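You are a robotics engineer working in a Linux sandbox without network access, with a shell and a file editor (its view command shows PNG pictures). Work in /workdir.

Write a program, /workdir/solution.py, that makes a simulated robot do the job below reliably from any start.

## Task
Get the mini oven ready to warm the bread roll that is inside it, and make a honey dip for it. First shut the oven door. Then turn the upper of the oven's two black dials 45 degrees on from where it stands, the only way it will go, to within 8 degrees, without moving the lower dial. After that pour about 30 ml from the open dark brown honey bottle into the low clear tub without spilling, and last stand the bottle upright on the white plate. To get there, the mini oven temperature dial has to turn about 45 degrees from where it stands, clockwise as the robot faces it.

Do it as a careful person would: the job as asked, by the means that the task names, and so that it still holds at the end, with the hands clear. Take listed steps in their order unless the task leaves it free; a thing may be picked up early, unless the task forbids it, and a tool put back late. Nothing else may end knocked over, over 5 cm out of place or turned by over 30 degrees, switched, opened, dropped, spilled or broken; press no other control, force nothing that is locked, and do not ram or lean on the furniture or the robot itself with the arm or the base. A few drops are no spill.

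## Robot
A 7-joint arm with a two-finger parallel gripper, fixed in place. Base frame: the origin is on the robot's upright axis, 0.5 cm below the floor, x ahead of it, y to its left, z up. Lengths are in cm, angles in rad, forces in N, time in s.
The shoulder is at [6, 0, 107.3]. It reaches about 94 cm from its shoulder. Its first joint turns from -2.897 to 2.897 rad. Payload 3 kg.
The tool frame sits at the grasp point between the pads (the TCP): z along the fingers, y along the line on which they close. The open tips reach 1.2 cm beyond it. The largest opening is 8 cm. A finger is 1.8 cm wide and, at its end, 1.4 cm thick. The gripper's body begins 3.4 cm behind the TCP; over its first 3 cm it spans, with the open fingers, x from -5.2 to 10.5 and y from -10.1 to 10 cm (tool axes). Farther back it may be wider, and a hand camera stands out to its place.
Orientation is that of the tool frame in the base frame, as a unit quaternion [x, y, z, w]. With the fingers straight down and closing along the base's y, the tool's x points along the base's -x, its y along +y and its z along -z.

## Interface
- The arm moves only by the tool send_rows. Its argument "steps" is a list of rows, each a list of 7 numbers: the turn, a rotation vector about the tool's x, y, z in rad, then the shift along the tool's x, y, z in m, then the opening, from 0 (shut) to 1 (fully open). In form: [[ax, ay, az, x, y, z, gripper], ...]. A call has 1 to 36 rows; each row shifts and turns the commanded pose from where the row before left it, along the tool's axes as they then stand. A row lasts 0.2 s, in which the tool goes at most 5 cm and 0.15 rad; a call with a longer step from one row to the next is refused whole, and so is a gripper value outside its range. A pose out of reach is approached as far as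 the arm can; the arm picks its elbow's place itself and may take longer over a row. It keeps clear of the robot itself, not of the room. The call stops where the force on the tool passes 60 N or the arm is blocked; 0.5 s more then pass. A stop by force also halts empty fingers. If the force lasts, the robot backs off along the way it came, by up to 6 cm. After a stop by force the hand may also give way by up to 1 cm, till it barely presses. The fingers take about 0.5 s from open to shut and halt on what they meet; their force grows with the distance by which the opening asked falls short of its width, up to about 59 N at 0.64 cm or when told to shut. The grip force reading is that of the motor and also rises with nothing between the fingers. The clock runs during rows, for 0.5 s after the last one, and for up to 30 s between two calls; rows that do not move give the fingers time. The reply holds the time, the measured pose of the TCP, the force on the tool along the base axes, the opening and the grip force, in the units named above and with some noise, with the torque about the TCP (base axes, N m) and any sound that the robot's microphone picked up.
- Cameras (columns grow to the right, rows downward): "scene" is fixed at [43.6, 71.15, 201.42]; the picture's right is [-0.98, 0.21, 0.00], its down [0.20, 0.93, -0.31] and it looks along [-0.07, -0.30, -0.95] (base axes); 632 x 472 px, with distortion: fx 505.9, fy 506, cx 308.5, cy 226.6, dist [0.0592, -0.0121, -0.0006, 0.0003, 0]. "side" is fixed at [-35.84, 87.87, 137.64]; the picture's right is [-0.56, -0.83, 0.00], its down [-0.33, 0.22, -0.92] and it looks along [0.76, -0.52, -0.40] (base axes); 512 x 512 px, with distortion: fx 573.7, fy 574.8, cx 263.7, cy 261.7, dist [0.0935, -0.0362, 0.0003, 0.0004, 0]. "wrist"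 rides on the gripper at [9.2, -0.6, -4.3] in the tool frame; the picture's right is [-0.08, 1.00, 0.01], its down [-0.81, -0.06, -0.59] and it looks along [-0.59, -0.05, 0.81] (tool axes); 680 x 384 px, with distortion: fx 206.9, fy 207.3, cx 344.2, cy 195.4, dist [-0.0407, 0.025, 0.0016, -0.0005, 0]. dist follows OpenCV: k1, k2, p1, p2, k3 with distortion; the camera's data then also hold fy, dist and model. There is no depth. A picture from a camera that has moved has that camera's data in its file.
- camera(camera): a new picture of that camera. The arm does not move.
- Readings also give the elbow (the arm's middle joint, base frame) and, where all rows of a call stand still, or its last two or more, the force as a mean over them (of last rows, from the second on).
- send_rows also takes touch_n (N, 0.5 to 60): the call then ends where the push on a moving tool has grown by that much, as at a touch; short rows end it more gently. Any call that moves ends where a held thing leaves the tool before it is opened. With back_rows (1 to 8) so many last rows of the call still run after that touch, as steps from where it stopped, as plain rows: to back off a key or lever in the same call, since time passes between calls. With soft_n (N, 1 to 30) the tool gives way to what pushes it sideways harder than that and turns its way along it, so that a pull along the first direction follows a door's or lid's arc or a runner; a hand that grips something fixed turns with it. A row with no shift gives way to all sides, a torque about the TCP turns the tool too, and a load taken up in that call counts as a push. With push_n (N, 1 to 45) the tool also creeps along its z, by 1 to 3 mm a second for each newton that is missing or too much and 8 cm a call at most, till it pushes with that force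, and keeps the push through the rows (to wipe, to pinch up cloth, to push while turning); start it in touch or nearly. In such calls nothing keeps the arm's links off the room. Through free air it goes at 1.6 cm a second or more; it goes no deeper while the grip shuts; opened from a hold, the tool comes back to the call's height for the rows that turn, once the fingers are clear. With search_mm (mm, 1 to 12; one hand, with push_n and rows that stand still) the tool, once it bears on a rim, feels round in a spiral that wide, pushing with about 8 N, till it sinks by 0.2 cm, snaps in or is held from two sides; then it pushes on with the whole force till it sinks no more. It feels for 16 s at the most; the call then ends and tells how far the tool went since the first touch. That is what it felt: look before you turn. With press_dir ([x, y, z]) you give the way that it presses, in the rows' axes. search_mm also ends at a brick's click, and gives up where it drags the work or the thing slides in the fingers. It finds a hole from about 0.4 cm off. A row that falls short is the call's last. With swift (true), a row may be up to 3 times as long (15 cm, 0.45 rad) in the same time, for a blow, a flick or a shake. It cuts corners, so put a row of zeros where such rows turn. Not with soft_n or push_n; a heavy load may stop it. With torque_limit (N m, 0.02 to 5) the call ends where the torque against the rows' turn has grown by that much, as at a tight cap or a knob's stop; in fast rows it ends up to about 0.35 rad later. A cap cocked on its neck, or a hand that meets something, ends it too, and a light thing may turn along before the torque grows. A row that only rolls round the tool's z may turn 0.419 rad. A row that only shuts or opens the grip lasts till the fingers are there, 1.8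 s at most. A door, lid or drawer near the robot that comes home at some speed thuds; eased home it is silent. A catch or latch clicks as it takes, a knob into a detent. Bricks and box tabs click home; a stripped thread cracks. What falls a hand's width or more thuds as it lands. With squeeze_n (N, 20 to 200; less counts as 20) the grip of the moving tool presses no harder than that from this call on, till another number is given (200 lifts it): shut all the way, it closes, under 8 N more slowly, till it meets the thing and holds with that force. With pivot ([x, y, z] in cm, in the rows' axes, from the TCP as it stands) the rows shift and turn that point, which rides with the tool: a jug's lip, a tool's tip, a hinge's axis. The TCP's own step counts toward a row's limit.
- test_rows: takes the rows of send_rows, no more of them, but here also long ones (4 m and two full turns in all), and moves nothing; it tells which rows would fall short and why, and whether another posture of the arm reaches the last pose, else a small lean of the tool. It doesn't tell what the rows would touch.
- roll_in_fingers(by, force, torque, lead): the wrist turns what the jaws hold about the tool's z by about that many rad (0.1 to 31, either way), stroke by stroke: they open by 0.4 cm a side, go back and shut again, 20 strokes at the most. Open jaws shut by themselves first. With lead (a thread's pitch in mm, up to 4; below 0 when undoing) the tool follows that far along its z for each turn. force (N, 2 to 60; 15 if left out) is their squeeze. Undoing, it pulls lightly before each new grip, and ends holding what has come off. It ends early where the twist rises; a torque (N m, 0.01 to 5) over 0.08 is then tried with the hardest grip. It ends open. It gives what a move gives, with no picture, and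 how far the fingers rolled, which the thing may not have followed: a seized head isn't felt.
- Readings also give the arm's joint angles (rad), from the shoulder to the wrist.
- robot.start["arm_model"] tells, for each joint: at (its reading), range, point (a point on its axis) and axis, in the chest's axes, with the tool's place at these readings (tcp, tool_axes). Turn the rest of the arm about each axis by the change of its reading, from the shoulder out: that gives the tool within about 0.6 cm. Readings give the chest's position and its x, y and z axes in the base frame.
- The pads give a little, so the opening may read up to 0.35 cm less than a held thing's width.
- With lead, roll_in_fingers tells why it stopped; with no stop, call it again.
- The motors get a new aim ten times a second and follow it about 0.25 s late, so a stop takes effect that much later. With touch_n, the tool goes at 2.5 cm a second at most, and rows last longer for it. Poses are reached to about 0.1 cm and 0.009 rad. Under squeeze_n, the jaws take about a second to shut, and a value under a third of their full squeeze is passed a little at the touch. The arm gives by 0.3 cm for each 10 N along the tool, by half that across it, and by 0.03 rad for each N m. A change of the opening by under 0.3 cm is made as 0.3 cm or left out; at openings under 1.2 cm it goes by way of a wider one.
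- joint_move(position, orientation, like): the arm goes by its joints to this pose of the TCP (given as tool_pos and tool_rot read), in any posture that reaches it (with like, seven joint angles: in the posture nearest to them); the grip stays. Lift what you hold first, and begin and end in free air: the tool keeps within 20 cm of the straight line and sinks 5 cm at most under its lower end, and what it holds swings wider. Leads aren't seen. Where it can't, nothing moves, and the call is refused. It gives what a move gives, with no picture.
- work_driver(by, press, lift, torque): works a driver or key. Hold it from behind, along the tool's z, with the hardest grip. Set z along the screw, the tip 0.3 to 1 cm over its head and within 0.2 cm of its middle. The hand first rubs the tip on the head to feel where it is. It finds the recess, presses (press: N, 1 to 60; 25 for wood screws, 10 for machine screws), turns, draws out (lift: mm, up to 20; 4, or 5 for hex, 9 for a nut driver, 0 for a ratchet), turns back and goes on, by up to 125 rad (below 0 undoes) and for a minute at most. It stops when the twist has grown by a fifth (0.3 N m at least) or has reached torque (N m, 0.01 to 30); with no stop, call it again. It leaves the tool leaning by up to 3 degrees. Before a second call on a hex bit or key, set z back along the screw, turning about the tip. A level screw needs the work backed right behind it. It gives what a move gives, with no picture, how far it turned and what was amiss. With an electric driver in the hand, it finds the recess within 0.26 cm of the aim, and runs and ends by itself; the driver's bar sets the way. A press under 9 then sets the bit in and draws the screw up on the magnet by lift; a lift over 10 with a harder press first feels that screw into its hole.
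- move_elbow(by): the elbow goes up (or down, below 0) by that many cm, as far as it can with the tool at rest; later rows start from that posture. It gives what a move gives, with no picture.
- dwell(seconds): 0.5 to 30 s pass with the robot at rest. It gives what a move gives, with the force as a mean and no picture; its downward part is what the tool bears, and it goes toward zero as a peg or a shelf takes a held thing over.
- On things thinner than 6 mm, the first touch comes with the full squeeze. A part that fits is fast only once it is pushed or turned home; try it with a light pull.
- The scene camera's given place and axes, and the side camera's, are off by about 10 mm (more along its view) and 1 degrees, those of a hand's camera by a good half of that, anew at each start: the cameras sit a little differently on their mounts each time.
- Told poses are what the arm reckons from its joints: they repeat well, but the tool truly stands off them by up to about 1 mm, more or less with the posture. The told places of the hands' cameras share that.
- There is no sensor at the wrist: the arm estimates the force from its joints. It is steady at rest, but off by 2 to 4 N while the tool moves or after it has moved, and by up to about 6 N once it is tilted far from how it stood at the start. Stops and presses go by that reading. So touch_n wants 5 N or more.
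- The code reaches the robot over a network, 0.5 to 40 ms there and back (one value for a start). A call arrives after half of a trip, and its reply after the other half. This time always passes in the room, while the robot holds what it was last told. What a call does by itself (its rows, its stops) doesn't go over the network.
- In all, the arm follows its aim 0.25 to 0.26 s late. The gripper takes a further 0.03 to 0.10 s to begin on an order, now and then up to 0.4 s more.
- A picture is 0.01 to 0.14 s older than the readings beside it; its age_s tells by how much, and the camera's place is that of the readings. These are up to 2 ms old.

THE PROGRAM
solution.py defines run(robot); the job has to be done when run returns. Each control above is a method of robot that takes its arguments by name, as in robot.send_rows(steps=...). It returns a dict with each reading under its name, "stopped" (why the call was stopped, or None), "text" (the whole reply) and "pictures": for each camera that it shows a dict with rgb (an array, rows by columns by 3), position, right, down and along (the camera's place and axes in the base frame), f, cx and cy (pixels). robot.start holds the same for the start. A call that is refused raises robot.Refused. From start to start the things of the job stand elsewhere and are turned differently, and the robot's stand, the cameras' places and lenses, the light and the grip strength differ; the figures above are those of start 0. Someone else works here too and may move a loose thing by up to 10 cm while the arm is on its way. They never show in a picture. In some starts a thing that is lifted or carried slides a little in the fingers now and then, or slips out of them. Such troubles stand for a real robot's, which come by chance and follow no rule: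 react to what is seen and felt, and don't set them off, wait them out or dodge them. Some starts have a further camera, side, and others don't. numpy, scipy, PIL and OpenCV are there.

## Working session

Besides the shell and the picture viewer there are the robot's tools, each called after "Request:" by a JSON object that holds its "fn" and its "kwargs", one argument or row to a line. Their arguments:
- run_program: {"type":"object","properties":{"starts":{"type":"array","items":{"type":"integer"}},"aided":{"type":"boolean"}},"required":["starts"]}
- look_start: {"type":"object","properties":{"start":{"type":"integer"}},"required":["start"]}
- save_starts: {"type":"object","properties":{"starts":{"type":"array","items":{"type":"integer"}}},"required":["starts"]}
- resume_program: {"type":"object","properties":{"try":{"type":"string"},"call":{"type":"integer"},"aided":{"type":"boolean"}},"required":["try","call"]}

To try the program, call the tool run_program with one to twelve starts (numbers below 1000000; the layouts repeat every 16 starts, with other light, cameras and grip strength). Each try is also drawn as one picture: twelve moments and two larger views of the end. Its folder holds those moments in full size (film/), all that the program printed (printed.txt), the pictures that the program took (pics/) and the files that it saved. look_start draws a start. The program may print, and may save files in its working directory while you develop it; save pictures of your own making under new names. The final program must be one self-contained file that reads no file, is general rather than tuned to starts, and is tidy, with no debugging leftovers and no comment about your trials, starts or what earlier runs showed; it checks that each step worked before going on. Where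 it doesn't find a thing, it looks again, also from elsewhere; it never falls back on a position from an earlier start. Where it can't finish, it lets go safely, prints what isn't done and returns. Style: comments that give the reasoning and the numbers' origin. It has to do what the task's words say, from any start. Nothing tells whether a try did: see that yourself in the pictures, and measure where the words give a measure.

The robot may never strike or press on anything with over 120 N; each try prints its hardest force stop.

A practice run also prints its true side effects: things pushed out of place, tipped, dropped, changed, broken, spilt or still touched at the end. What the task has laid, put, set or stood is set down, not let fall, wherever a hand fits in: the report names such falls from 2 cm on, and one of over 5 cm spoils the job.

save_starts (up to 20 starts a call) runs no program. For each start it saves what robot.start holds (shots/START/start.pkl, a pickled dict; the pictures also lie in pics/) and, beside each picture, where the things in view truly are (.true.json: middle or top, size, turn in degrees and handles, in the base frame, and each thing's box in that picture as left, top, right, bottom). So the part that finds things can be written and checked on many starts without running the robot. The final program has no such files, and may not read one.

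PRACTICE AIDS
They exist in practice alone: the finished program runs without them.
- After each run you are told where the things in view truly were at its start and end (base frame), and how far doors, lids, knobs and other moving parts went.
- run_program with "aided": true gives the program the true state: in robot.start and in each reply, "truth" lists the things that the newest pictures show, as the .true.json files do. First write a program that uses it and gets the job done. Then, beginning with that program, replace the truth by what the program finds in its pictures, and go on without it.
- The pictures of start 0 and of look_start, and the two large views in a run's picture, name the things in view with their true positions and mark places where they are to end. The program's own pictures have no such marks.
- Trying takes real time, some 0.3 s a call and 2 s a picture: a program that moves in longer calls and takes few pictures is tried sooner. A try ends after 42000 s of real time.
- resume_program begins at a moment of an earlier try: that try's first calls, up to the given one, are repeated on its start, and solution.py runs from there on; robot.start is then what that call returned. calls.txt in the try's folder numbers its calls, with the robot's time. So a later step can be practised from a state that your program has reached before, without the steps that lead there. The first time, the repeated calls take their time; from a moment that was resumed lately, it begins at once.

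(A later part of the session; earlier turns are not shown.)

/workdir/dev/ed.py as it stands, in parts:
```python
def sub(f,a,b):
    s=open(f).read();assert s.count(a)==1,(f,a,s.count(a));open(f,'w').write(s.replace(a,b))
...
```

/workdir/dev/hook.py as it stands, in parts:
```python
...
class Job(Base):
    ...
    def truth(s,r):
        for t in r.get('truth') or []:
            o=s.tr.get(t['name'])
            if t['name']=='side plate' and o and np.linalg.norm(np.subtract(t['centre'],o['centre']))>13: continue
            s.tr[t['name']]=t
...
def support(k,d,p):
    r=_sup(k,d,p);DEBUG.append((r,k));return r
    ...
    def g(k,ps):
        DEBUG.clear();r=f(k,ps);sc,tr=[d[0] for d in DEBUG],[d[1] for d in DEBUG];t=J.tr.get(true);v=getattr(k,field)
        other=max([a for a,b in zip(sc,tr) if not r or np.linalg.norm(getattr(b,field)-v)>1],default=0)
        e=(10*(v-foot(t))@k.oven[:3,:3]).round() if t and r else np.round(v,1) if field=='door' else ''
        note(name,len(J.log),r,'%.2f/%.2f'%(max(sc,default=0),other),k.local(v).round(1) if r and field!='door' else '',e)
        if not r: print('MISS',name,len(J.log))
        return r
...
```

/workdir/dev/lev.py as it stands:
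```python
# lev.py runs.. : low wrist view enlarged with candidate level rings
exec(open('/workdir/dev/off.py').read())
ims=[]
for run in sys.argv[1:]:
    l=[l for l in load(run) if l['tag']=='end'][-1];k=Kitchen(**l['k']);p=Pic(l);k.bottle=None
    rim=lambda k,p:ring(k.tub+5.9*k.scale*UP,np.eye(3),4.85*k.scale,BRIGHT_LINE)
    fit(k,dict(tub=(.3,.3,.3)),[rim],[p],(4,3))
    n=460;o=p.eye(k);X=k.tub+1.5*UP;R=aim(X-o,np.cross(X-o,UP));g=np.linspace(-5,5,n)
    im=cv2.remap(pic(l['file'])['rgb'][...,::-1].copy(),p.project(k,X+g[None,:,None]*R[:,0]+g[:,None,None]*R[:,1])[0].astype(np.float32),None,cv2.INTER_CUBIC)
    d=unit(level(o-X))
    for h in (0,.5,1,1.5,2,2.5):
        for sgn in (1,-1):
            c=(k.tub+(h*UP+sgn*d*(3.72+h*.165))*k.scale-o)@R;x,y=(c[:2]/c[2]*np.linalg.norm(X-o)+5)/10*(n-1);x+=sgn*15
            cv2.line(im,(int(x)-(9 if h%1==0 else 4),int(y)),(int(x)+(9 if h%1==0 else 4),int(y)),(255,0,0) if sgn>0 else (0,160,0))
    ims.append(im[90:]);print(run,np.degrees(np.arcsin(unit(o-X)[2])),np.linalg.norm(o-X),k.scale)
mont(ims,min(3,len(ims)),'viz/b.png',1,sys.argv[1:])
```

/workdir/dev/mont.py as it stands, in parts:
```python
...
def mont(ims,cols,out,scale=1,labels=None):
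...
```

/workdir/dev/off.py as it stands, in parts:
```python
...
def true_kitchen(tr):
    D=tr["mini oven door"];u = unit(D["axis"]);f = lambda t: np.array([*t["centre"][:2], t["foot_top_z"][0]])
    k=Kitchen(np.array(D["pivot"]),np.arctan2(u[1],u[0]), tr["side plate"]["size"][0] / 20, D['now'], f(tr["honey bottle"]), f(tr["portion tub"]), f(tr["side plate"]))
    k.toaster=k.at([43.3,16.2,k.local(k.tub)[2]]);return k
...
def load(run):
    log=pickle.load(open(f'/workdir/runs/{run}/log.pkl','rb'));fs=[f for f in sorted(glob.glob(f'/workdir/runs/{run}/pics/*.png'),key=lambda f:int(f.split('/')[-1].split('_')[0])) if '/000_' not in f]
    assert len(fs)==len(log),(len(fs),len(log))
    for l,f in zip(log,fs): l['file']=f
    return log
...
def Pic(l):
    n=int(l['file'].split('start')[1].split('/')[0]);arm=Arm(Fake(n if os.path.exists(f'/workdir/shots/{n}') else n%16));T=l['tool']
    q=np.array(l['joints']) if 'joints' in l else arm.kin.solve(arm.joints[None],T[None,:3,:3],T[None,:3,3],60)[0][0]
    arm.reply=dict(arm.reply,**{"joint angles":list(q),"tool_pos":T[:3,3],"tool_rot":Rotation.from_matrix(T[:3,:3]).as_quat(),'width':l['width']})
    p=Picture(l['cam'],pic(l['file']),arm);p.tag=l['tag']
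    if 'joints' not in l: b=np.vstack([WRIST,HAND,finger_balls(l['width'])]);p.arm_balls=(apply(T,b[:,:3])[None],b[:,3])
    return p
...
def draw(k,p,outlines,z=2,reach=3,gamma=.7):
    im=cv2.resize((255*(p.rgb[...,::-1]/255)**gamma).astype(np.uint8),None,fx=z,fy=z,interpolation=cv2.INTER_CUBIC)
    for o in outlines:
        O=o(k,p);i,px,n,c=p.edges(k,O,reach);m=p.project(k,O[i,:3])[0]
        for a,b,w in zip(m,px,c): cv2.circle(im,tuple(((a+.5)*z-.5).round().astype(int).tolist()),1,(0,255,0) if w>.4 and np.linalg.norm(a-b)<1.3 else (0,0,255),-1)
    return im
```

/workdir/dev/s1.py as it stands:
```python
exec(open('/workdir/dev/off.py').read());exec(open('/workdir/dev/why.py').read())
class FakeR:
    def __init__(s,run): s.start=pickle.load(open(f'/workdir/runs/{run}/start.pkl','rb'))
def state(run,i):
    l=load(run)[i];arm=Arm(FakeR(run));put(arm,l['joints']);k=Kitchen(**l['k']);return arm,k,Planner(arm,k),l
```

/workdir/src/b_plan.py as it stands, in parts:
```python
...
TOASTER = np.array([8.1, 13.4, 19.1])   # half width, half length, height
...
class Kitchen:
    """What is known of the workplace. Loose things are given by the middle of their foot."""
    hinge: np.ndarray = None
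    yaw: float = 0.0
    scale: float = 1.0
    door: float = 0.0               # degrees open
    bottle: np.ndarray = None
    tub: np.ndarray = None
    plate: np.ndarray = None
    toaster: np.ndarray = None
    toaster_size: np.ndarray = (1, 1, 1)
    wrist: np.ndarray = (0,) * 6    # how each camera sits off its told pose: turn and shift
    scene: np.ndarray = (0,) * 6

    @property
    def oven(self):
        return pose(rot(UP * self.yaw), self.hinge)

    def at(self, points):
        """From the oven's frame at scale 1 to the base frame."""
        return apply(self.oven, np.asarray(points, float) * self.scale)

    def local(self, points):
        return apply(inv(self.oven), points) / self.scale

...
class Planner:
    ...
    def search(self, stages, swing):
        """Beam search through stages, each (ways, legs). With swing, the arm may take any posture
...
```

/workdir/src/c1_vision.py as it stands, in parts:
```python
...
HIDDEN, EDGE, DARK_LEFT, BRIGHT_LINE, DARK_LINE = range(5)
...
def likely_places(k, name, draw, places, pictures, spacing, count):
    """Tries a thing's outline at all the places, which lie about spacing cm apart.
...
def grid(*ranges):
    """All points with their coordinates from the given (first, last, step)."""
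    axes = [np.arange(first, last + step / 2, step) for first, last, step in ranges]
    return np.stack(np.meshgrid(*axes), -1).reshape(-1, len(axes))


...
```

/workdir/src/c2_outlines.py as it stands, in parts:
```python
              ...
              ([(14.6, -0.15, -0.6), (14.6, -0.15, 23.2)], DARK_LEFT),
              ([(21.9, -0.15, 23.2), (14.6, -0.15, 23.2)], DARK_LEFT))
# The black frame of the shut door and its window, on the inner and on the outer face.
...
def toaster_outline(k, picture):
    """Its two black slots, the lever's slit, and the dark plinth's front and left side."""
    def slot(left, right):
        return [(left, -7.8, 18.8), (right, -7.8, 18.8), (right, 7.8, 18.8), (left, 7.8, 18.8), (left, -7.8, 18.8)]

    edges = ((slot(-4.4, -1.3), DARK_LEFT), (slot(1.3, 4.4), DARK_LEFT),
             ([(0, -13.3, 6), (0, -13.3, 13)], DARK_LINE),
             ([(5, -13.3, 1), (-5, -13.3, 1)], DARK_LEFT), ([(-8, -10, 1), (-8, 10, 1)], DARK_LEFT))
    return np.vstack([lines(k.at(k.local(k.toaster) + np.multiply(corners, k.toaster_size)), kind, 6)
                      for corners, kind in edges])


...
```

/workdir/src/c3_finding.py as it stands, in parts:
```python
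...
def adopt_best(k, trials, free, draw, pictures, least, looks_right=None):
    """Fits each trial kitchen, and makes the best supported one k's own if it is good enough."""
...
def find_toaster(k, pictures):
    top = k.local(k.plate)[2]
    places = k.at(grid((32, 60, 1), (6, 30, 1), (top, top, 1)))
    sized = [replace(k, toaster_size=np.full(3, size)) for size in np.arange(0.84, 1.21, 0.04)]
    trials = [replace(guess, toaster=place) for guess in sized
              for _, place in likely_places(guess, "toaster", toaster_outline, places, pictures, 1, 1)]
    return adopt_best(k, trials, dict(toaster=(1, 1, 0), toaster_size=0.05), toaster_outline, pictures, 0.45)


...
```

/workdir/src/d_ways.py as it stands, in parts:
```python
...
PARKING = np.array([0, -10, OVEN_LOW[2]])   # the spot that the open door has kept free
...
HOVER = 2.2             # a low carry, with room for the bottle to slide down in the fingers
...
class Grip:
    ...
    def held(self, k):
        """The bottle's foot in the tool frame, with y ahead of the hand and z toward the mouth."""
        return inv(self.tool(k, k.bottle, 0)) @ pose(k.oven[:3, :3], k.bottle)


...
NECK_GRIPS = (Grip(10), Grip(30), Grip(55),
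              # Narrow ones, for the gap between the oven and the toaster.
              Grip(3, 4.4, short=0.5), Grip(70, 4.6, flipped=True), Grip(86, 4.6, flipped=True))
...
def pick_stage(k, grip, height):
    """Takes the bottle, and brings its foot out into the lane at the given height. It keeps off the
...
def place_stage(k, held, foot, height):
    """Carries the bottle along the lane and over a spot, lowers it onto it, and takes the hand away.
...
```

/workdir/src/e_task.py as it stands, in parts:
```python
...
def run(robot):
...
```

```bash
cd /workdir && cat > /tmp/a.py <<'E'
exec(open('dev/s1.py').read())
for n in sorted(int(x) for x in os.listdir('shots')):
    t=tab.truth(n)
    if 'toaster' not in t: print(n,'none');continue
    k=true_kitchen(t);s=np.array(t['toaster']['size'])/k.scale
    print(n,'%.3f'%k.scale,s,s/[16.2,26.8,19.1],k.local(t['toaster']['centre']),k.local(k.bottle)[:2])
E
python3 /tmp/a.py | head -24; for r in runs/016_* runs/017_*; do python3 - $r <<'E'
import sys,pickle,numpy as np
np.set_printoptions(precision=2, suppress=True)
L=pickle.load(open(sys.argv[1]+'/log.pkl','rb'));l=L[-1];k=l['k'];t=l['truth'].get('toaster')
print(sys.argv[1][5:],k['toaster_size'],np.array(t['size'])/k['scale']/[16.2,26.8,19.1])
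E
done; grep -c . /tmp/d3 /tmp/d4; grep -h -i -E "Stopped|BARE|Error|low vis" /tmp/d3 /tmp/d4 | cut -c1-200 | head -20
```

```text
0 none
1 none
2 none
3 none
4 none
5 none
6 none
7 1.030 [16.99 27.28 20.58] [1.05 1.02 1.08] [43.36 15.88 12.04] [26.15  2.94]
8 none
9 1.000 [18.3 26.3 20.4] [1.13 0.98 1.07] [44.48 17.03 11.9 ] [ 22.07 -10.24]
10 none
11 none
12 none
13 none
14 none
15 none
16 none
17 none
18 1.000 [15.8 25.4 20.5] [0.98 0.95 1.07] [43.3  15.93 12.  ] [21.75 -5.68]
19 none
20 none
21 none
22 none
23 1.030 [16.99 27.28 20.58] [1.05 1.02 1.08] [43.36 15.88 12.04] [26.15  2.94]
016_start100 [0.94 1.06 1.03] [0.99 1.04 1.02]
016_start101 [1.02 1.01 0.96] [1.07 0.99 0.95]
016_start102 [0.98 0.84 0.94] [1.05 1.05 0.94]
016_start103 [0.98 1.07 1.06] [1.05 1.02 1.07]
016_start104 [0.97 0.95 0.98] [1.02 1.06 0.98]
016_start107 [0.93 1.03 0.94] [0.98 0.96 0.93]
016_start108 [0.99 0.93 0.96] [1.04 1.08 0.95]
016_start110 [1.03 1.03 1.06] [1.1  1.01 1.05]
016_start111 [1.05 0.98 0.97] [1.11 0.96 0.97]
016_start97 [1.04 0.97 1.01] [1.09 1.07 1.02]
016_start98 [0.96 1.05 1.09] [0.97 0.94 1.07]
016_start99 [1.03 1.09 0.96] [1.08 1.06 0.97]
017_start103 [0.98 1.07 1.06] [1.05 1.02 1.08]
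017_start112 [0.96 0.94 1.  ] [1.01 1.05 1.  ]
017_start119 [1.21 1.05 1.05] [1.05 1.02 1.08]
017_start121 [1.08 1.01 1.07] [1.13 0.98 1.07]
017_start122 [1.   0.98 0.95] [1.06 0.97 0.95]
017_start123 [0.92 1.01 0.93] [0.97 0.96 0.93]
017_start124 [0.98 1.11 0.95] [1.03 1.08 0.95]
017_start125 [0.94 1.12 0.97] [1.01 1.06 0.97]
017_start14 [1.03 1.04 1.06] [1.1  1.01 1.05]
017_start3 [1.02 0.9  0.96] [1.07 1.06 0.96]
017_start8 [0.96 0.99 0.98] [1.02 1.06 0.98]
017_start99 [1.02 0.93 0.97] [1.07 1.06 0.96]
/tmp/d3:68
/tmp/d4:64
5:plate:bottle_late:35 (-75, -1, 18) [moved plate [65.  5.]] BARE place vis 0.97 34s
```

```bash
cd /workdir && cat > /tmp/b.py <<'E'
exec(open('dev/s1.py').read())
L=load('017_start119');k=Kitchen(**L[-1]['k'])
ims=[draw(k,Pic(l),[toaster_outline],2) for l in L[4:6]]
mont(ims,1,'viz/a.png',0.8)
E
python3 /tmp/b.py
```

```text
(no output)
```

View /workdir/viz/a.png

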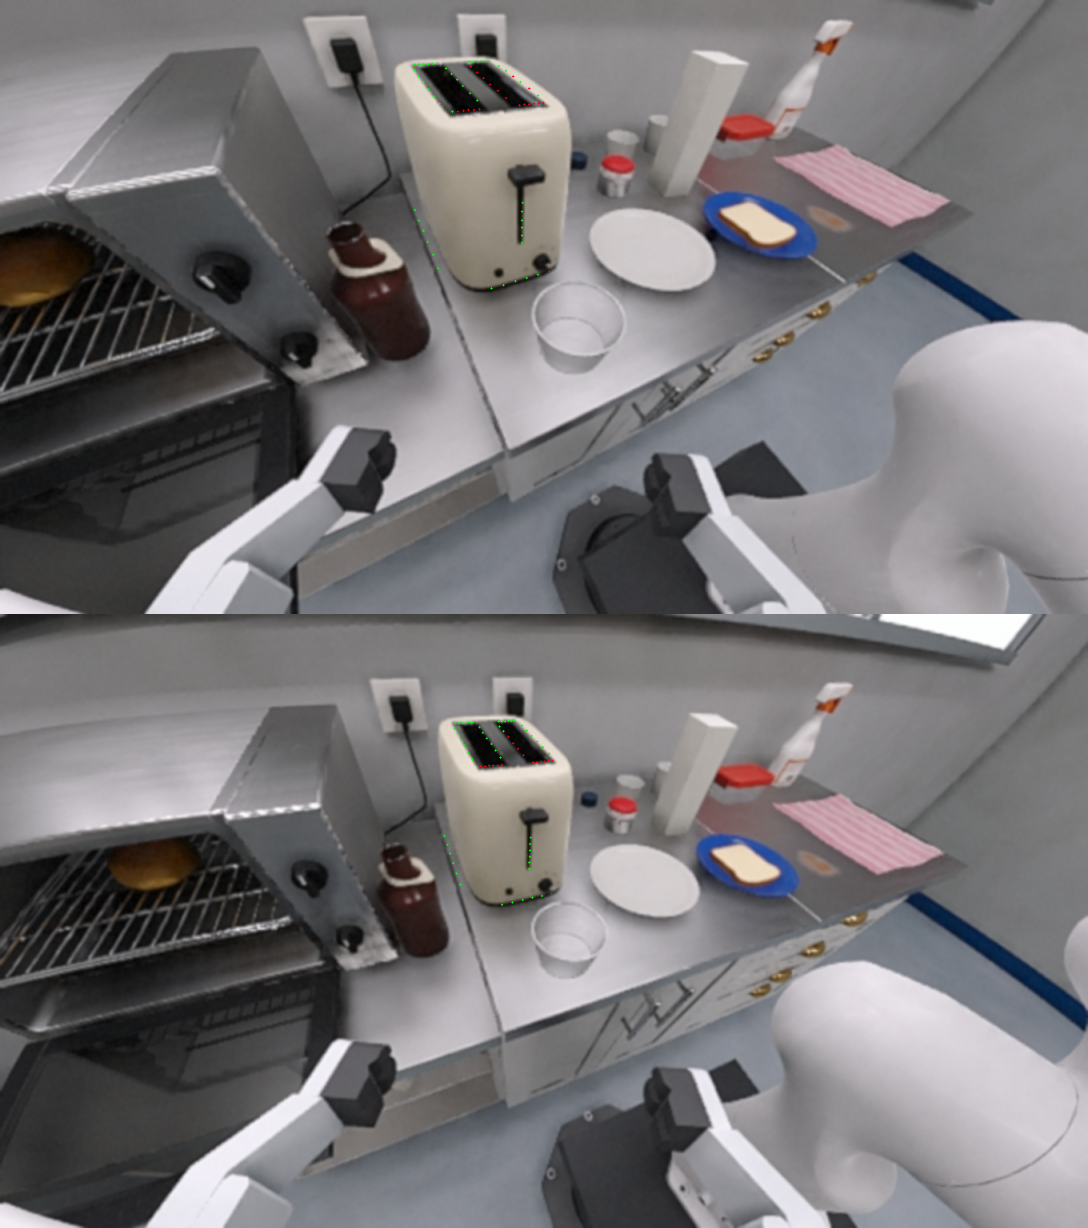

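```bash
cd /workdir && cat > /tmp/b.py <<'E'
exec(open('dev/s1.py').read())
from multiprocessing import Pool
def find_toaster2(k, pictures):
    top = k.local(k.plate)[2]
    places = k.at(grid((32, 60, 1), (6, 30, 1), (top, top, 1)))
    sized = [replace(k, toaster_size=np.array([1, 1, size])) for size in np.arange(0.84, 1.21, 0.04)]
    trials = [replace(guess, toaster=place) for guess in sized
              for _, place in likely_places(guess, "toaster", toaster_outline, places, pictures, 1, 1)]
    return adopt_best(k, trials, dict(toaster=(1, 1, 0), toaster_size=0.05), toaster_outline, pictures, 0.45)
def f(run):
    L=load(run);S=[l for l in L if l['tag']=='survey'];ps=[Pic(l) for l in S];out=run[4:]
    t=L[-1]['truth']['toaster'];kf=Kitchen(**L[len(S)+1]['k']);s=np.array(t['size'])/kf.scale;c=kf.local(t['centre']);tr=np.array([c[0]-s[0]/2,c[1]-s[1]/2,c[2]+s[2]/2])
    def e(k): return '%s %s %.2f'%(k.toaster_size,(kf.local(k.toaster)+TOASTER*k.toaster_size*(-1,-1,1)-tr).round(1),support(k,toaster_outline,ps))
    out+=' | '+e(kf)
    k=Kitchen(**S[-1]['k']);k.toaster=None;k.bottle=None;find_toaster2(k,ps[:-1]);out+=' | '+e(k)
    k=replace(kf,toaster=None);find_toaster2(k,ps);out+=' | '+e(k)
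    return out
with Pool(8) as P: print('\n'.join(P.map(f,sorted(r for r in os.listdir('runs') if r[:3] in('016','017')))))
E
nproc; OMP_NUM_THREADS=1 python3 /tmp/b.py
```

```text
2
start100 | [0.94 1.06 1.03] [ 0.3 -0.6  0.3] 0.63 | [0.94 1.04 1.02] [ 0.4 -0.3  0.2] 0.62 | [0.93 1.07 1.02] [0.4 0.1 0.1] 0.75
start101 | [1.02 1.01 0.96] [ 0.2  0.1 -0. ] 0.59 | [1.02 1.02 0.96] [ 0.2  0.1 -0.1] 0.75 | [1.02 1.02 0.96] [ 0.5  0.2 -0. ] 0.78
start102 | [0.98 0.84 0.94] [0.5 0.4 0.1] 0.70 | [1.1  1.09 0.94] [-0.2 -0.6  0.1] 0.65 | [1.06 1.1  0.93] [ 0.   0.5 -0.1] 0.73
start103 | [0.98 1.07 1.06] [ 0.7  0.  -0.1] 0.76 | [0.98 1.07 1.06] [ 0.6  0.  -0.1] 0.75 | [0.99 1.08 1.06] [ 0.7  0.1 -0.2] 0.77
start104 | [0.97 0.95 0.98] [0.5 0.  0.3] 0.73 | [0.97 0.96 0.98] [0.5 0.  0.3] 0.72 | [0.97 0.95 0.98] [0.5 0.2 0.2] 0.75
start107 | [0.93 1.03 0.94] [ 0.4 -0.8  0.2] 0.77 | [0.93 1.03 0.94] [ 0.4 -0.8  0.2] 0.78 | [0.93 1.02 0.94] [ 0.4 -0.7  0.1] 0.79
start108 | [0.99 0.93 0.96] [0.3 0.2 0.3] 0.69 | [1.   1.15 0.96] [0.3 0.1 0.3] 0.76 | [0.98 1.1  0.95] [0.6 0.1 0.1] 0.78
start110 | [1.03 1.03 1.06] [ 0.6 -0.   0.4] 0.66 | [1.03 1.03 1.06] [ 0.6 -0.   0.4] 0.72 | [1.02 1.03 1.05] [ 0.7 -0.   0.2] 0.79
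start111 | [1.05 0.98 0.97] [ 0.5  0.1 -0.2] 0.68 | [1.07 1.08 0.95] [ 0.4  0.2 -0.5] 0.60 | [1.03 1.02 0.97] [ 0.7  0.4 -0.1] 0.73
start97 | [1.04 0.97 1.01] [0.3 0.  0.3] 0.65 | [1.04 0.97 1.01] [0.3 0.  0.3] 0.69 | [1.03 1.08 1.02] [0.5 0.2 0.1] 0.71
start98 | [0.96 1.05 1.09] [-0.2 -1.9  0.2] 0.56 | [0.94 0.98 1.09] [ 0.1 -0.3  0.1] 0.63 | [0.93 0.96 1.08] [0.3 0.2 0.1] 0.68
start99 | [1.03 1.09 0.96] [ 0.4 -0.1  0.3] 0.76 | [1.03 1.09 0.96] [ 0.4 -0.1  0.3] 0.78 | [1.02 1.08 0.96] [ 0.4 -0.   0.1] 0.80
start103 | [0.98 1.07 1.06] [ 0.5  0.  -0.1] 0.75 | [0.98 1.07 1.06] [ 0.5  0.1 -0.1] 0.75 | [0.99 1.03 1.07] [ 0.6  0.  -0. ] 0.78
start112 | [0.96 0.94 1.  ] [0.3 0.1 0.2] 0.74 | [0.97 0.95 1.  ] [0.3 0.1 0.2] 0.76 | [0.96 0.95 1.  ] [0.4 0.1 0.1] 0.74
start119 | [1.21 1.05 1.05] [-1.5 -0.5  0.3] 0.74 | [1.01 1.09 1.05] [ 0.3 -0.4  0.2] 0.79 | [1.2  1.04 1.06] [-1.4 -0.1  0.1] 0.79
start121 | [1.08 1.01 1.07] [ 0.4 -0.2  0.1] 0.75 | [1.08 1.01 1.07] [ 0.5 -0.2  0.1] 0.73 | [1.08 0.99 1.06] [0.5 0.1 0.1] 0.76
start122 | [1.   0.98 0.95] [0.3 0.1 0.2] 0.69 | [1.01 1.02 0.95] [0.3 0.2 0.1] 0.67 | [1.01 1.03 0.94] [ 0.4  0.2 -0.1] 0.69
start123 | [0.92 1.01 0.93] [ 0.4 -0.7  0. ] 0.71 | [0.92 0.97 0.93] [ 0.4  0.3 -0. ] 0.75 | [0.92 0.97 0.92] [0.5 0.1 0.1] 0.76
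start124 | [0.98 1.11 0.95] [0.3 0.1 0.1] 0.74 | [0.98 1.11 0.95] [0.3 0.2 0. ] 0.69 | [0.98 1.11 0.94] [ 0.4  0.2 -0.1] 0.81
start125 | [0.94 1.12 0.97] [ 0.4 -0.8  0.4] 0.72 | [0.94 1.12 0.97] [ 0.4 -0.8  0.3] 0.72 | [0.96 1.09 0.96] [ 0.4  0.1 -0. ] 0.75
start14 | [1.03 1.04 1.06] [0.6 0.1 0.1] 0.68 | [1.03 1.04 1.06] [0.6 0.1 0.1] 0.79 | [1.04 1.04 1.06] [ 0.6  0.  -0.1] 0.84
start3 | [1.02 0.9  0.96] [0.6 0.2 0.3] 0.62 | [1.03 1.15 0.97] [ 0.4 -1.4  0.4] 0.67 | [1.01 1.1  0.97] [ 0.5 -1.5  0.3] 0.69
start8 | [0.96 0.99 0.98] [ 0.8 -0.1  0.1] 0.65 | [0.97 1.07 0.97] [ 0.7 -0.1 -0. ] 0.65 | [0.96 0.99 0.98] [ 0.7 -0.1  0.1] 0.67
start99 | [1.02 0.93 0.97] [0.2 0.1 0.2] 0.77 | [1.03 1.08 0.97] [0.1 0.1 0.1] 0.77 | [1.02 1.08 0.96] [ 0.2  0.1 -0. ] 0.79
```

```bash
cd /workdir && cat dev/ed.py && cat > /tmp/e.py <<'E'
exec(open('dev/ed.py').read())
sub('src/b_plan.py','''    toaster_size: np.ndarray = (1, 1, 1)
''','''    toaster_size: np.ndarray = (1, 1, 1)    # the toaster and its slots have proportions of their own
    slot_size: np.ndarray = (1, 1, 1)
''')
sub('src/c2_outlines.py','''        return [(left, -7.8, 18.8), (right, -7.8, 18.8), (right, 7.8, 18.8), (left, 7.8, 18.8), (left, -7.8, 18.8)]
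''','''        corners = ((left, -7.8), (right, -7.8), (right, 7.8), (left, 7.8), (left, -7.8))
        return np.multiply([(x, y, 18.8) for x, y in corners], k.slot_size)
''')
sub('src/c3_finding.py','''    sized = [replace(k, toaster_size=np.full(3, size)) for size in np.arange(0.84, 1.21, 0.04)]
''','''    sized = [replace(k, toaster_size=(1, 1, height)) for height in np.arange(0.84, 1.21, 0.04)]
''')
sub('src/c3_finding.py','''    return adopt_best(k, trials, dict(toaster=(1, 1, 0), toaster_size=0.05), toaster_outline, pictures, 0.45)
''','''    free = dict(toaster=(1, 1, 0), toaster_size=0.05, slot_size=(0.15, 0.15, 0))
    return adopt_best(k, trials, free, toaster_outline, pictures, 0.45)
''')
E
python3 /tmp/e.py; cat > /tmp/b.py <<'E'
exec(open('dev/s1.py').read())
from multiprocessing import Pool
def f(run):
    L=load(run);S=[l for l in L if l['tag']=='survey'];ps=[Pic(l) for l in S];out=run[4:]
    t=L[-1]['truth']['toaster'];kf=Kitchen(**L[len(S)+1]['k']);s=np.array(t['size'])/kf.scale;c=kf.local(t['centre']);tr=np.array([c[0]-s[0]/2,c[1]-s[1]/2,c[2]+s[2]/2])
    def e(k): return '%s %s %s %.2f'%(k.toaster_size,k.slot_size[:2],(kf.local(k.toaster)+TOASTER*k.toaster_size*(-1,-1,1)-tr).round(1),support(k,toaster_outline,ps))
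    k=Kitchen(**S[-1]['k']);k.toaster=None;k.bottle=None;find_toaster(k,ps[:-1]);out+=' | '+e(k)
    k=replace(kf,toaster=None);find_toaster(k,ps);out+=' | '+e(k)
    return out
with Pool(2) as P: print('\n'.join(P.map(f,sorted(r for r in os.listdir('runs') if r[:3] in('016','017')))))
E
OMP_NUM_THREADS=1 python3 /tmp/b.py
```

```text
def sub(f,a,b):
    s=open(f).read();assert s.count(a)==1,(f,a,s.count(a));open(f,'w').write(s.replace(a,b))
def between(f,a,b,new):
    s=open(f).read();i=s.index(a);j=s.index(b,i) if b else len(s);open(f,'w').write(s[:i]+new+s[j:])
start100 | [0.98 1.02 1.03] [0.95 1.08] [0.  0.3 0.3] 0.80 | [0.98 1.03 1.02] [0.95 1.07] [0.1 0.3 0.2] 0.90
start101 | [0.99 1.01 0.96] [1.03 1.08] [0.4 0.2 0. ] 0.83 | [0.98 0.98 0.96] [1.04 1.09] [0.8 0.3 0. ] 0.86
start102 | [1.05 1.05 0.94] [1.13 1.12] [-0.2  0.3  0.1] 0.89 | [1.05 1.02 0.95] [0.94 1.1 ] [-0.   0.4  0.1] 0.87
start103 | [1.04 1.   1.07] [0.93 1.08] [0.1 0.  0.1] 0.87 | [1.2  1.   1.07] [0.82 1.08] [-1.1  0.1  0. ] 0.91
start104 | [1.   1.08 0.98] [0.96 1.09] [0.2 0.  0.3] 0.82 | [1.   1.07 0.98] [0.97 1.1 ] [0.3 0.2 0.2] 0.82
start107 | [0.98 0.96 0.94] [0.95 1.07] [-0.   0.2  0.2] 0.90 | [0.97 0.95 0.94] [0.95 1.08] [0.1 0.2 0.1] 0.91
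start108 | [1.05 1.1  0.97] [0.94 1.11] [-0.2  0.2  0.3] 0.90 | [1.02 1.06 0.96] [0.96 1.08] [0.2 0.1 0.1] 0.91
start110 | [1.17 0.99 1.07] [0.88 1.08] [-0.6 -0.   0.5] 0.82 | [1.1  1.   1.06] [0.94 1.07] [0.1 0.1 0.2] 0.91
start111 | [1.11 0.99 0.98] [1.14 1.09] [-0.   0.5 -0. ] 0.74 | [1.19 0.96 0.98] [0.88 1.08] [-0.6  0.4  0.1] 0.86
start97 | [1.1  1.1  1.02] [0.95 1.09] [-0.1  0.   0.4] 0.87 | [1.08 1.09 1.01] [0.96 1.1 ] [0.1 0.2 0.1] 0.88
start98 | [0.96 0.9  1.09] [0.94 1.18] [-0.2  0.3  0.1] 0.75 | [0.95 0.93 1.08] [0.96 1.07] [0.1 0.2 0.1] 0.85
start99 | [1.04 1.06 0.97] [0.98 1.08] [ 0.3 -0.1  0.4] 0.90 | [1.05 1.04 0.97] [0.97 1.08] [0.2 0.  0.2] 0.90
start103 | [1.04 1.03 1.07] [0.93 1.09] [ 0.   0.1 -0. ] 0.89 | [1.19 1.   1.07] [0.83 1.08] [-1.1  0.   0.1] 0.88
start112 | [1.01 1.04 1.  ] [0.95 1.08] [-0.1  0.   0.3] 0.91 | [1.01 1.05 1.  ] [0.95 1.07] [0.  0.1 0.1] 0.90
start119 | [1.05 1.05 1.05] [0.96 1.09] [-0.1 -0.4  0.3] 0.89 | [1.22 1.01 1.06] [0.82 1.09] [-1.5 -0.   0.1] 0.89
start121 | [1.09 0.93 1.07] [0.98 1.18] [0.4 0.1 0.2] 0.87 | [1.09 0.92 1.07] [0.96 1.19] [0.3 0.2 0.2] 0.90
start122 | [1.06 0.95 0.96] [0.95 1.09] [-0.2  0.1  0.3] 0.86 | [1.06 0.99 0.94] [0.95 1.11] [ 0.   0.2 -0.1] 0.89
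start123 | [0.97 0.94 0.93] [0.95 1.08] [0.1 0.3 0. ] 0.84 | [0.96 0.95 0.93] [0.96 1.07] [0.2 0.1 0.1] 0.85
start124 | [1.01 1.07 0.97] [0.97 1.05] [0.1 0.4 0.3] 0.76 | [0.99 1.08 0.95] [0.97 1.06] [0.3 0.3 0.1] 0.89
start125 | [1.18 1.05 0.97] [0.8  1.08] [-1.4  0.2  0.3] 0.82 | [1.19 1.05 0.97] [0.8  1.07] [-1.5  0.2  0.2] 0.84
start14 | [1.04 1.   1.06] [0.99 1.1 ] [0.5 0.1 0.1] 0.86 | [1.04 1.   1.06] [0.99 1.09] [0.5 0.1 0. ] 0.87
start3 | [1.09 1.06 0.96] [0.94 1.14] [-0.   0.2  0.3] 0.83 | [1.05 1.03 0.96] [0.97 1.15] [0.4 0.2 0.2] 0.84
start8 | [1.03 1.04 0.98] [0.93 1.07] [ 0.1 -0.   0.2] 0.76 | [1.02 1.05 0.98] [0.95 1.07] [0.3 0.1 0.1] 0.81
start99 | [1.05 1.04 0.97] [0.98 1.08] [-0.1  0.1  0.2] 0.89 | [1.04 1.04 0.97] [0.98 1.08] [0.1 0.2 0. ] 0.89
```

```bash
cd /workdir && cat > /tmp/e.py <<'E'
exec(open('dev/ed.py').read())
sub('src/b_plan.py','''    toaster_size: np.ndarray = (1, 1, 1)    # the toaster and its slots have proportions of their own
    slot_size: np.ndarray = (1, 1, 1)
''','''    toaster_size: np.ndarray = (1, 1, 1)
''')
sub('src/c2_outlines.py','''        corners = ((left, -7.8), (right, -7.8), (right, 7.8), (left, 7.8), (left, -7.8))
        return np.multiply([(x, y, 18.8) for x, y in corners], k.slot_size)
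''','''        return [(left, -8.4, 18.8), (right, -8.4, 18.8), (right, 8.4, 18.8), (left, 8.4, 18.8), (left, -8.4, 18.8)]
''')
sub('src/c2_outlines.py','(slot(-4.4, -1.3), DARK_LEFT), (slot(1.3, 4.4), DARK_LEFT)','(slot(-4.2, -1.25), DARK_LEFT), (slot(1.25, 4.2), DARK_LEFT)')
sub('src/c3_finding.py','''    free = dict(toaster=(1, 1, 0), toaster_size=0.05, slot_size=(0.15, 0.15, 0))
    return adopt_best(k, trials, free, toaster_outline, pictures, 0.45)
''','''    return adopt_best(k, trials, dict(toaster=(1, 1, 0), toaster_size=0.05), toaster_outline, pictures, 0.45)
''')
E
python3 /tmp/e.py; cat > /tmp/b.py <<'E'
exec(open('dev/s1.py').read())
from multiprocessing import Pool
TO=toaster_outline
def f(run):
    global toaster_outline
    L=load(run);S=[l for l in L if l['tag']=='survey'];ps=[Pic(l) for l in S];out=run[4:]
    t=L[-1]['truth']['toaster'];kf=Kitchen(**L[len(S)+1]['k']);s=np.array(t['size'])/kf.scale;c=kf.local(t['centre']);tr=np.array([c[0]-s[0]/2,c[1]-s[1]/2,c[2]+s[2]/2])
    def e(k): return '%s %.2f'%((kf.local(k.toaster)+TOASTER*k.toaster_size*(-1,-1,1)-tr).round(1),support(k,toaster_outline,ps))
    for toaster_outline in (TO,lambda k,p:TO(k,p)[:-6]):
      k=Kitchen(**S[-1]['k']);k.toaster=None;k.bottle=None;find_toaster(k,ps[:-1]);out+=' | '+e(k)
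      k=replace(kf,toaster=None);find_toaster(k,ps);out+=' | '+e(k)
    return out
with Pool(2) as P: print('\n'.join(P.map(f,sorted(r for r in os.listdir('runs') if r[:3] in('016','017')))))
E
OMP_NUM_THREADS=1 python3 /tmp/b.py
```

```text
start100 | [0.1 0.3 0.2] 0.84 | [0.1 0.3 0.2] 0.90 | [0.1 0.3 0.2] 0.83 | [0.1 0.3 0.2] 0.89
start101 | [-0.2  0.1  0. ] 0.81 | [0.1 0.2 0. ] 0.87 | [-0.2  0.2  0. ] 0.83 | [0.1 0.2 0. ] 0.89
start102 | [-0.1  0.   0.2] 0.85 | [0.  0.2 0.1] 0.87 | [0.  0.  0.2] 0.85 | [0.1 0.2 0.1] 0.89
start103 | [ 0.2 -0.   0.1] 0.88 | [ 0.3  0.1 -0. ] 0.88 | [0.3 0.  0.1] 0.91 | [0.3 0.1 0. ] 0.93
start104 | [ 0.2 -0.   0.3] 0.80 | [0.3 0.3 0.2] 0.82 | [ 0.2 -0.   0.3] 0.85 | [0.2 0.3 0.2] 0.85
start107 | [0.  0.2 0.2] 0.90 | [0.1 0.2 0.1] 0.91 | [0.  0.2 0.2] 0.91 | [0.1 0.2 0.1] 0.94
start108 | [-0.1  0.1  0.3] 0.86 | [0.2 0.2 0.1] 0.91 | [-0.1  0.1  0.3] 0.87 | [0.2 0.1 0.1] 0.93
start110 | [ 0.2 -0.   0.5] 0.80 | [0.3 0.  0.1] 0.92 | [ 0.3 -0.   0.6] 0.83 | [0.4 0.  0.1] 0.93
start111 | [ 0.   0.5 -0.2] 0.69 | [ 0.3  0.4 -0.1] 0.85 | [ 0.1  0.5 -0.2] 0.71 | [ 0.3  0.4 -0.1] 0.89
start97 | [-0.1  0.1  0.4] 0.80 | [0.1 0.2 0.1] 0.84 | [0.  0.1 0.4] 0.82 | [0.1 0.  0.1] 0.89
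start98 | [-0.2  0.4  0.2] 0.71 | [0.1 0.3 0.1] 0.84 | [-0.1  0.3  0.2] 0.73 | [0.1 0.3 0.1] 0.84
start99 | [ 0.  -0.1  0.4] 0.91 | [0.1 0.  0.1] 0.91 | [ 0.  -0.   0.4] 0.93 | [0.1 0.  0.1] 0.93
start103 | [ 0.1  0.1 -0. ] 0.88 | [ 0.2  0.1 -0.1] 0.89 | [ 0.3  0.1 -0. ] 0.92 | [ 0.3  0.1 -0.1] 0.93
start112 | [-0.   0.   0.3] 0.91 | [0.1 0.2 0.1] 0.91 | [0.  0.1 0.3] 0.91 | [0.2 0.2 0.1] 0.91
start119 | [-0.1 -0.4  0.4] 0.86 | [-1.7 -0.1  0.1] 0.90 | [-0.  -0.4  0.2] 0.93 | [-0.1 -0.   0.1] 0.90
start121 | [0.3 0.  0.1] 0.83 | [0.3 0.  0.1] 0.90 | [ 0.2 -0.1  0.1] 0.88 | [0.3 0.1 0.1] 0.91
start122 | [-0.1  0.2  0.1] 0.85 | [0.  0.1 0. ] 0.86 | [-0.   0.2  0.1] 0.87 | [0.  0.2 0. ] 0.88
start123 | [0.1 0.3 0. ] 0.85 | [0.2 0.1 0.1] 0.86 | [ 0.1  0.3 -0. ] 0.89 | [0.2 0.2 0.1] 0.90
start124 | [0.  0.5 0.4] 0.78 | [0.2 0.3 0.2] 0.89 | [0.  0.5 0.4] 0.78 | [0.2 0.3 0.2] 0.89
start125 | [0.1 0.2 0.2] 0.83 | [0.1 0.3 0.1] 0.84 | [0.1 0.3 0.2] 0.86 | [0.1 0.3 0.1] 0.88
start14 | [0.3 0.  0.1] 0.84 | [ 0.3  0.  -0. ] 0.88 | [ 0.3 -0.   0.2] 0.89 | [ 0.3 -0.  -0. ] 0.93
start3 | [0.1 0.2 0.2] 0.81 | [0.4 0.2 0. ] 0.83 | [0.2 0.2 0.2] 0.82 | [0.4 0.2 0. ] 0.85
start8 | [0.3 0.  0.2] 0.76 | [0.3 0.2 0.1] 0.81 | [0.4 0.1 0.1] 0.79 | [0.4 0.2 0.1] 0.83
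start99 | [-0.2  0.1  0.1] 0.89 | [-0.1  0.2  0. ] 0.89 | [-0.2  0.1  0.1] 0.93 | [-0.1  0.2  0. ] 0.92
```

```bash
cd /workdir && cat > /tmp/e.py <<'E'
exec(open('dev/ed.py').read())
sub('src/c2_outlines.py','''DARK_LEFT), ([(-8, -10, 1), (-8, 10, 1)], DARK_LEFT))''','DARK_LEFT))')
sub('src/c2_outlines.py',"and the dark plinth's front and left side.","and the dark plinth's front.")
E
python3 /tmp/e.py
cat > /tmp/b.py <<'E'
exec(open('dev/s1.py').read())
from multiprocessing import Pool
def f(a):
    run,wx=a
    L=load(run);S=[l for l in L if l['tag']=='survey'];ps=[Pic(l) for l in S]
    k0=Kitchen(**S[-1]['k']);k0.toaster=None;k0.bottle=None;find_toaster(k0,ps[:-1])
    i=[j for j,l in enumerate(L) if 'park' in l['tag']][0]+1
    arm,k,P,l=state(run,i);k.toaster,k.toaster_size=k0.toaster,k0.toaster_size+(wx,0,wx/2)
    spot=k.at(PARKING);h=spot[2]+HOVER;out=[]
    for P.least in (P.LEAST,P.BAREST):
        pl=sorted([p for g in NECK_GRIPS for p in P.search([pick_stage(k,g,h),place_stage(k,g.held(k),spot,h)],True)],key=lambda p:p[0])
        out.append(sorted({(p[2].detail[0].pitch,p[2].detail[1]) for p in pl}))
    return run,wx,k.toaster_size,out
with Pool(2) as P:
    for r in P.map(f,list(itertools.product(('016_start103','017_start103','017_start119'),(0,.04,.08)))): print(*r)
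E
OMP_NUM_THREADS=1 python3 /tmp/b.py
```

```text
016_start103 0 [1.01 1.   1.07] [[(70, 60), (70, 66), (70, 72)], [(3, 18), (70, 60), (70, 66), (70, 72)]]
016_start103 0.04 [1.05 1.   1.09] [[(70, 66), (70, 72)], [(3, 18), (70, 60), (70, 66), (70, 72)]]
016_start103 0.08 [1.09 1.   1.11] [[(70, 72)], [(3, 18), (70, 66), (70, 72)]]
017_start103 0 [1.01 1.04 1.07] [[(70, 60), (70, 66), (70, 72)], [(3, 18), (70, 60), (70, 66), (70, 72)]]
017_start103 0.04 [1.05 1.04 1.09] [[(70, 66), (70, 72)], [(3, 18), (70, 60), (70, 66), (70, 72)]]
017_start103 0.08 [1.09 1.04 1.11] [[(70, 72)], [(3, 18), (70, 66), (70, 72)]]
017_start119 0 [1.05 1.06 1.05] [[(70, 66), (70, 72)], [(3, 18), (70, 66), (70, 72)]]
017_start119 0.04 [1.09 1.06 1.07] [[(70, 66)], [(70, 66), (70, 72)]]
017_start119 0.08 [1.13 1.06 1.09] [[], [(70, 72)]]
```

```bash
cd /workdir && python3 dev/lev.py 017_start3 017_start8 017_start14 017_start99 017_start103 017_start112 017_start121 017_start122 017_start123 017_start124 017_start125; grep -h ^ml runs/017_*/printed.txt | xargs; for r in runs/017_*; do echo $r $(grep "swing dev" $r/dev.txt | awk '{print $3}' | sort -n | tail -2) $(grep dose $r/dev.txt | awk '$4>0{printf "%s:%s ",$2,$4}'); done
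```

```text
017_start3 32.860120440186705 26.3999821936408 1.0035415520860391
017_start8 34.495498896504756 25.854047577567343 0.9816894581980923
017_start14 33.94395216822538 26.324338645581967 0.9827457412643484
017_start99 34.56381730413461 26.625445712554356 1.0020722999133609
017_start103 20.647148064437154 27.157592926658072 1.032226339630818
017_start112 33.26435365750885 27.24301336956113 1.0296028518114821
017_start121 32.29859106209659 26.676223467093386 1.0016119925923765
017_start122 21.786817879086236 28.221062644344588 0.9916345884482979
017_start123 33.2009798243964 18.233501098697044 0.9767304187012601
017_start124 34.282531705896346 27.094655595158557 1.0039522342188867
017_start125 33.25209352164583 26.029059278925057 1.0252967493791014
ml 31.0 ml 33.4 ml 30.2 ml 29.4 ml 29.6 ml 33.9 ml 32.4 ml 30.5 ml 30.3 ml 28.8 ml 29.0
runs/017_start103 0.07 0.08 86.7:1.7 86.7:1.7 88.5:8.1 88.5:13.2 88.5:12.4 89.8:20.0 89.8:25.9 89.8:27.1 89.8:27.1 90.1:30.6 80.6:31.0
runs/017_start112 0.08 0.08 89.8:3.0 89.8:3.0 91.1:12.6 91.0:18.9 91.0:19.8 91.0:19.8 92.5:30.4 82.2:33.4
runs/017_start119 0.07 0.09
runs/017_start121 0.10 0.10 88.6:1.5 88.6:1.5 89.5:12.6 89.5:16.2 89.4:16.3 91.3:23.5 91.3:29.2 81.7:30.2
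runs/017_start122 0.07 0.11 90.0:0.7 90.0:0.7 91.2:4.4 91.2:4.4 93.1:14.9 93.1:21.0 93.1:26.7 93.1:26.9 92.9:28.9 92.9:28.8
runs/017_start123 0.05 0.12 83.8:0.1 85.0:0.5 86.6:2.1 86.6:2.2 87.9:15.3 87.9:15.6 89.8:26.2 80.0:29.2
runs/017_start124 0.09 0.11 88.6:0.2 89.8:3.2 89.7:3.5 91.6:11.9 91.6:17.9 91.6:17.8 92.4:30.2 82.9:33.9
runs/017_start125 0.07 0.11 86.8:0.3 88.2:1.6 88.2:1.9 89.9:16.8 89.9:22.5 89.9:23.0 90.4:25.8 90.4:25.9 90.9:32.4 81.1:32.4
runs/017_start14 0.19 0.22 86.7:0.2 88.1:2.7 88.1:2.8 89.9:13.9 89.9:17.7 89.9:17.7 90.7:29.3 81.3:30.5
runs/017_start3 0.07 0.10 89.7:2.3 89.7:2.3 91.3:6.9 91.3:6.9 92.7:18.6 92.7:22.9 92.7:23.0 93.4:29.1 83.9:30.3
runs/017_start8 0.10 0.11 86.7:0.1 88.2:2.0 88.2:2.0 89.7:3.0 89.7:3.0 91.4:4.0 91.4:4.0 92.8:16.3 92.8:23.9 92.8:27.6 92.8:27.6 93.1:27.6
runs/017_start99 0.07 0.09 85.0:0.4 86.7:7.6 86.7:11.4 86.7:11.4 88.6:20.1 88.6:26.2 88.6:29.2 78.6:29.0
```

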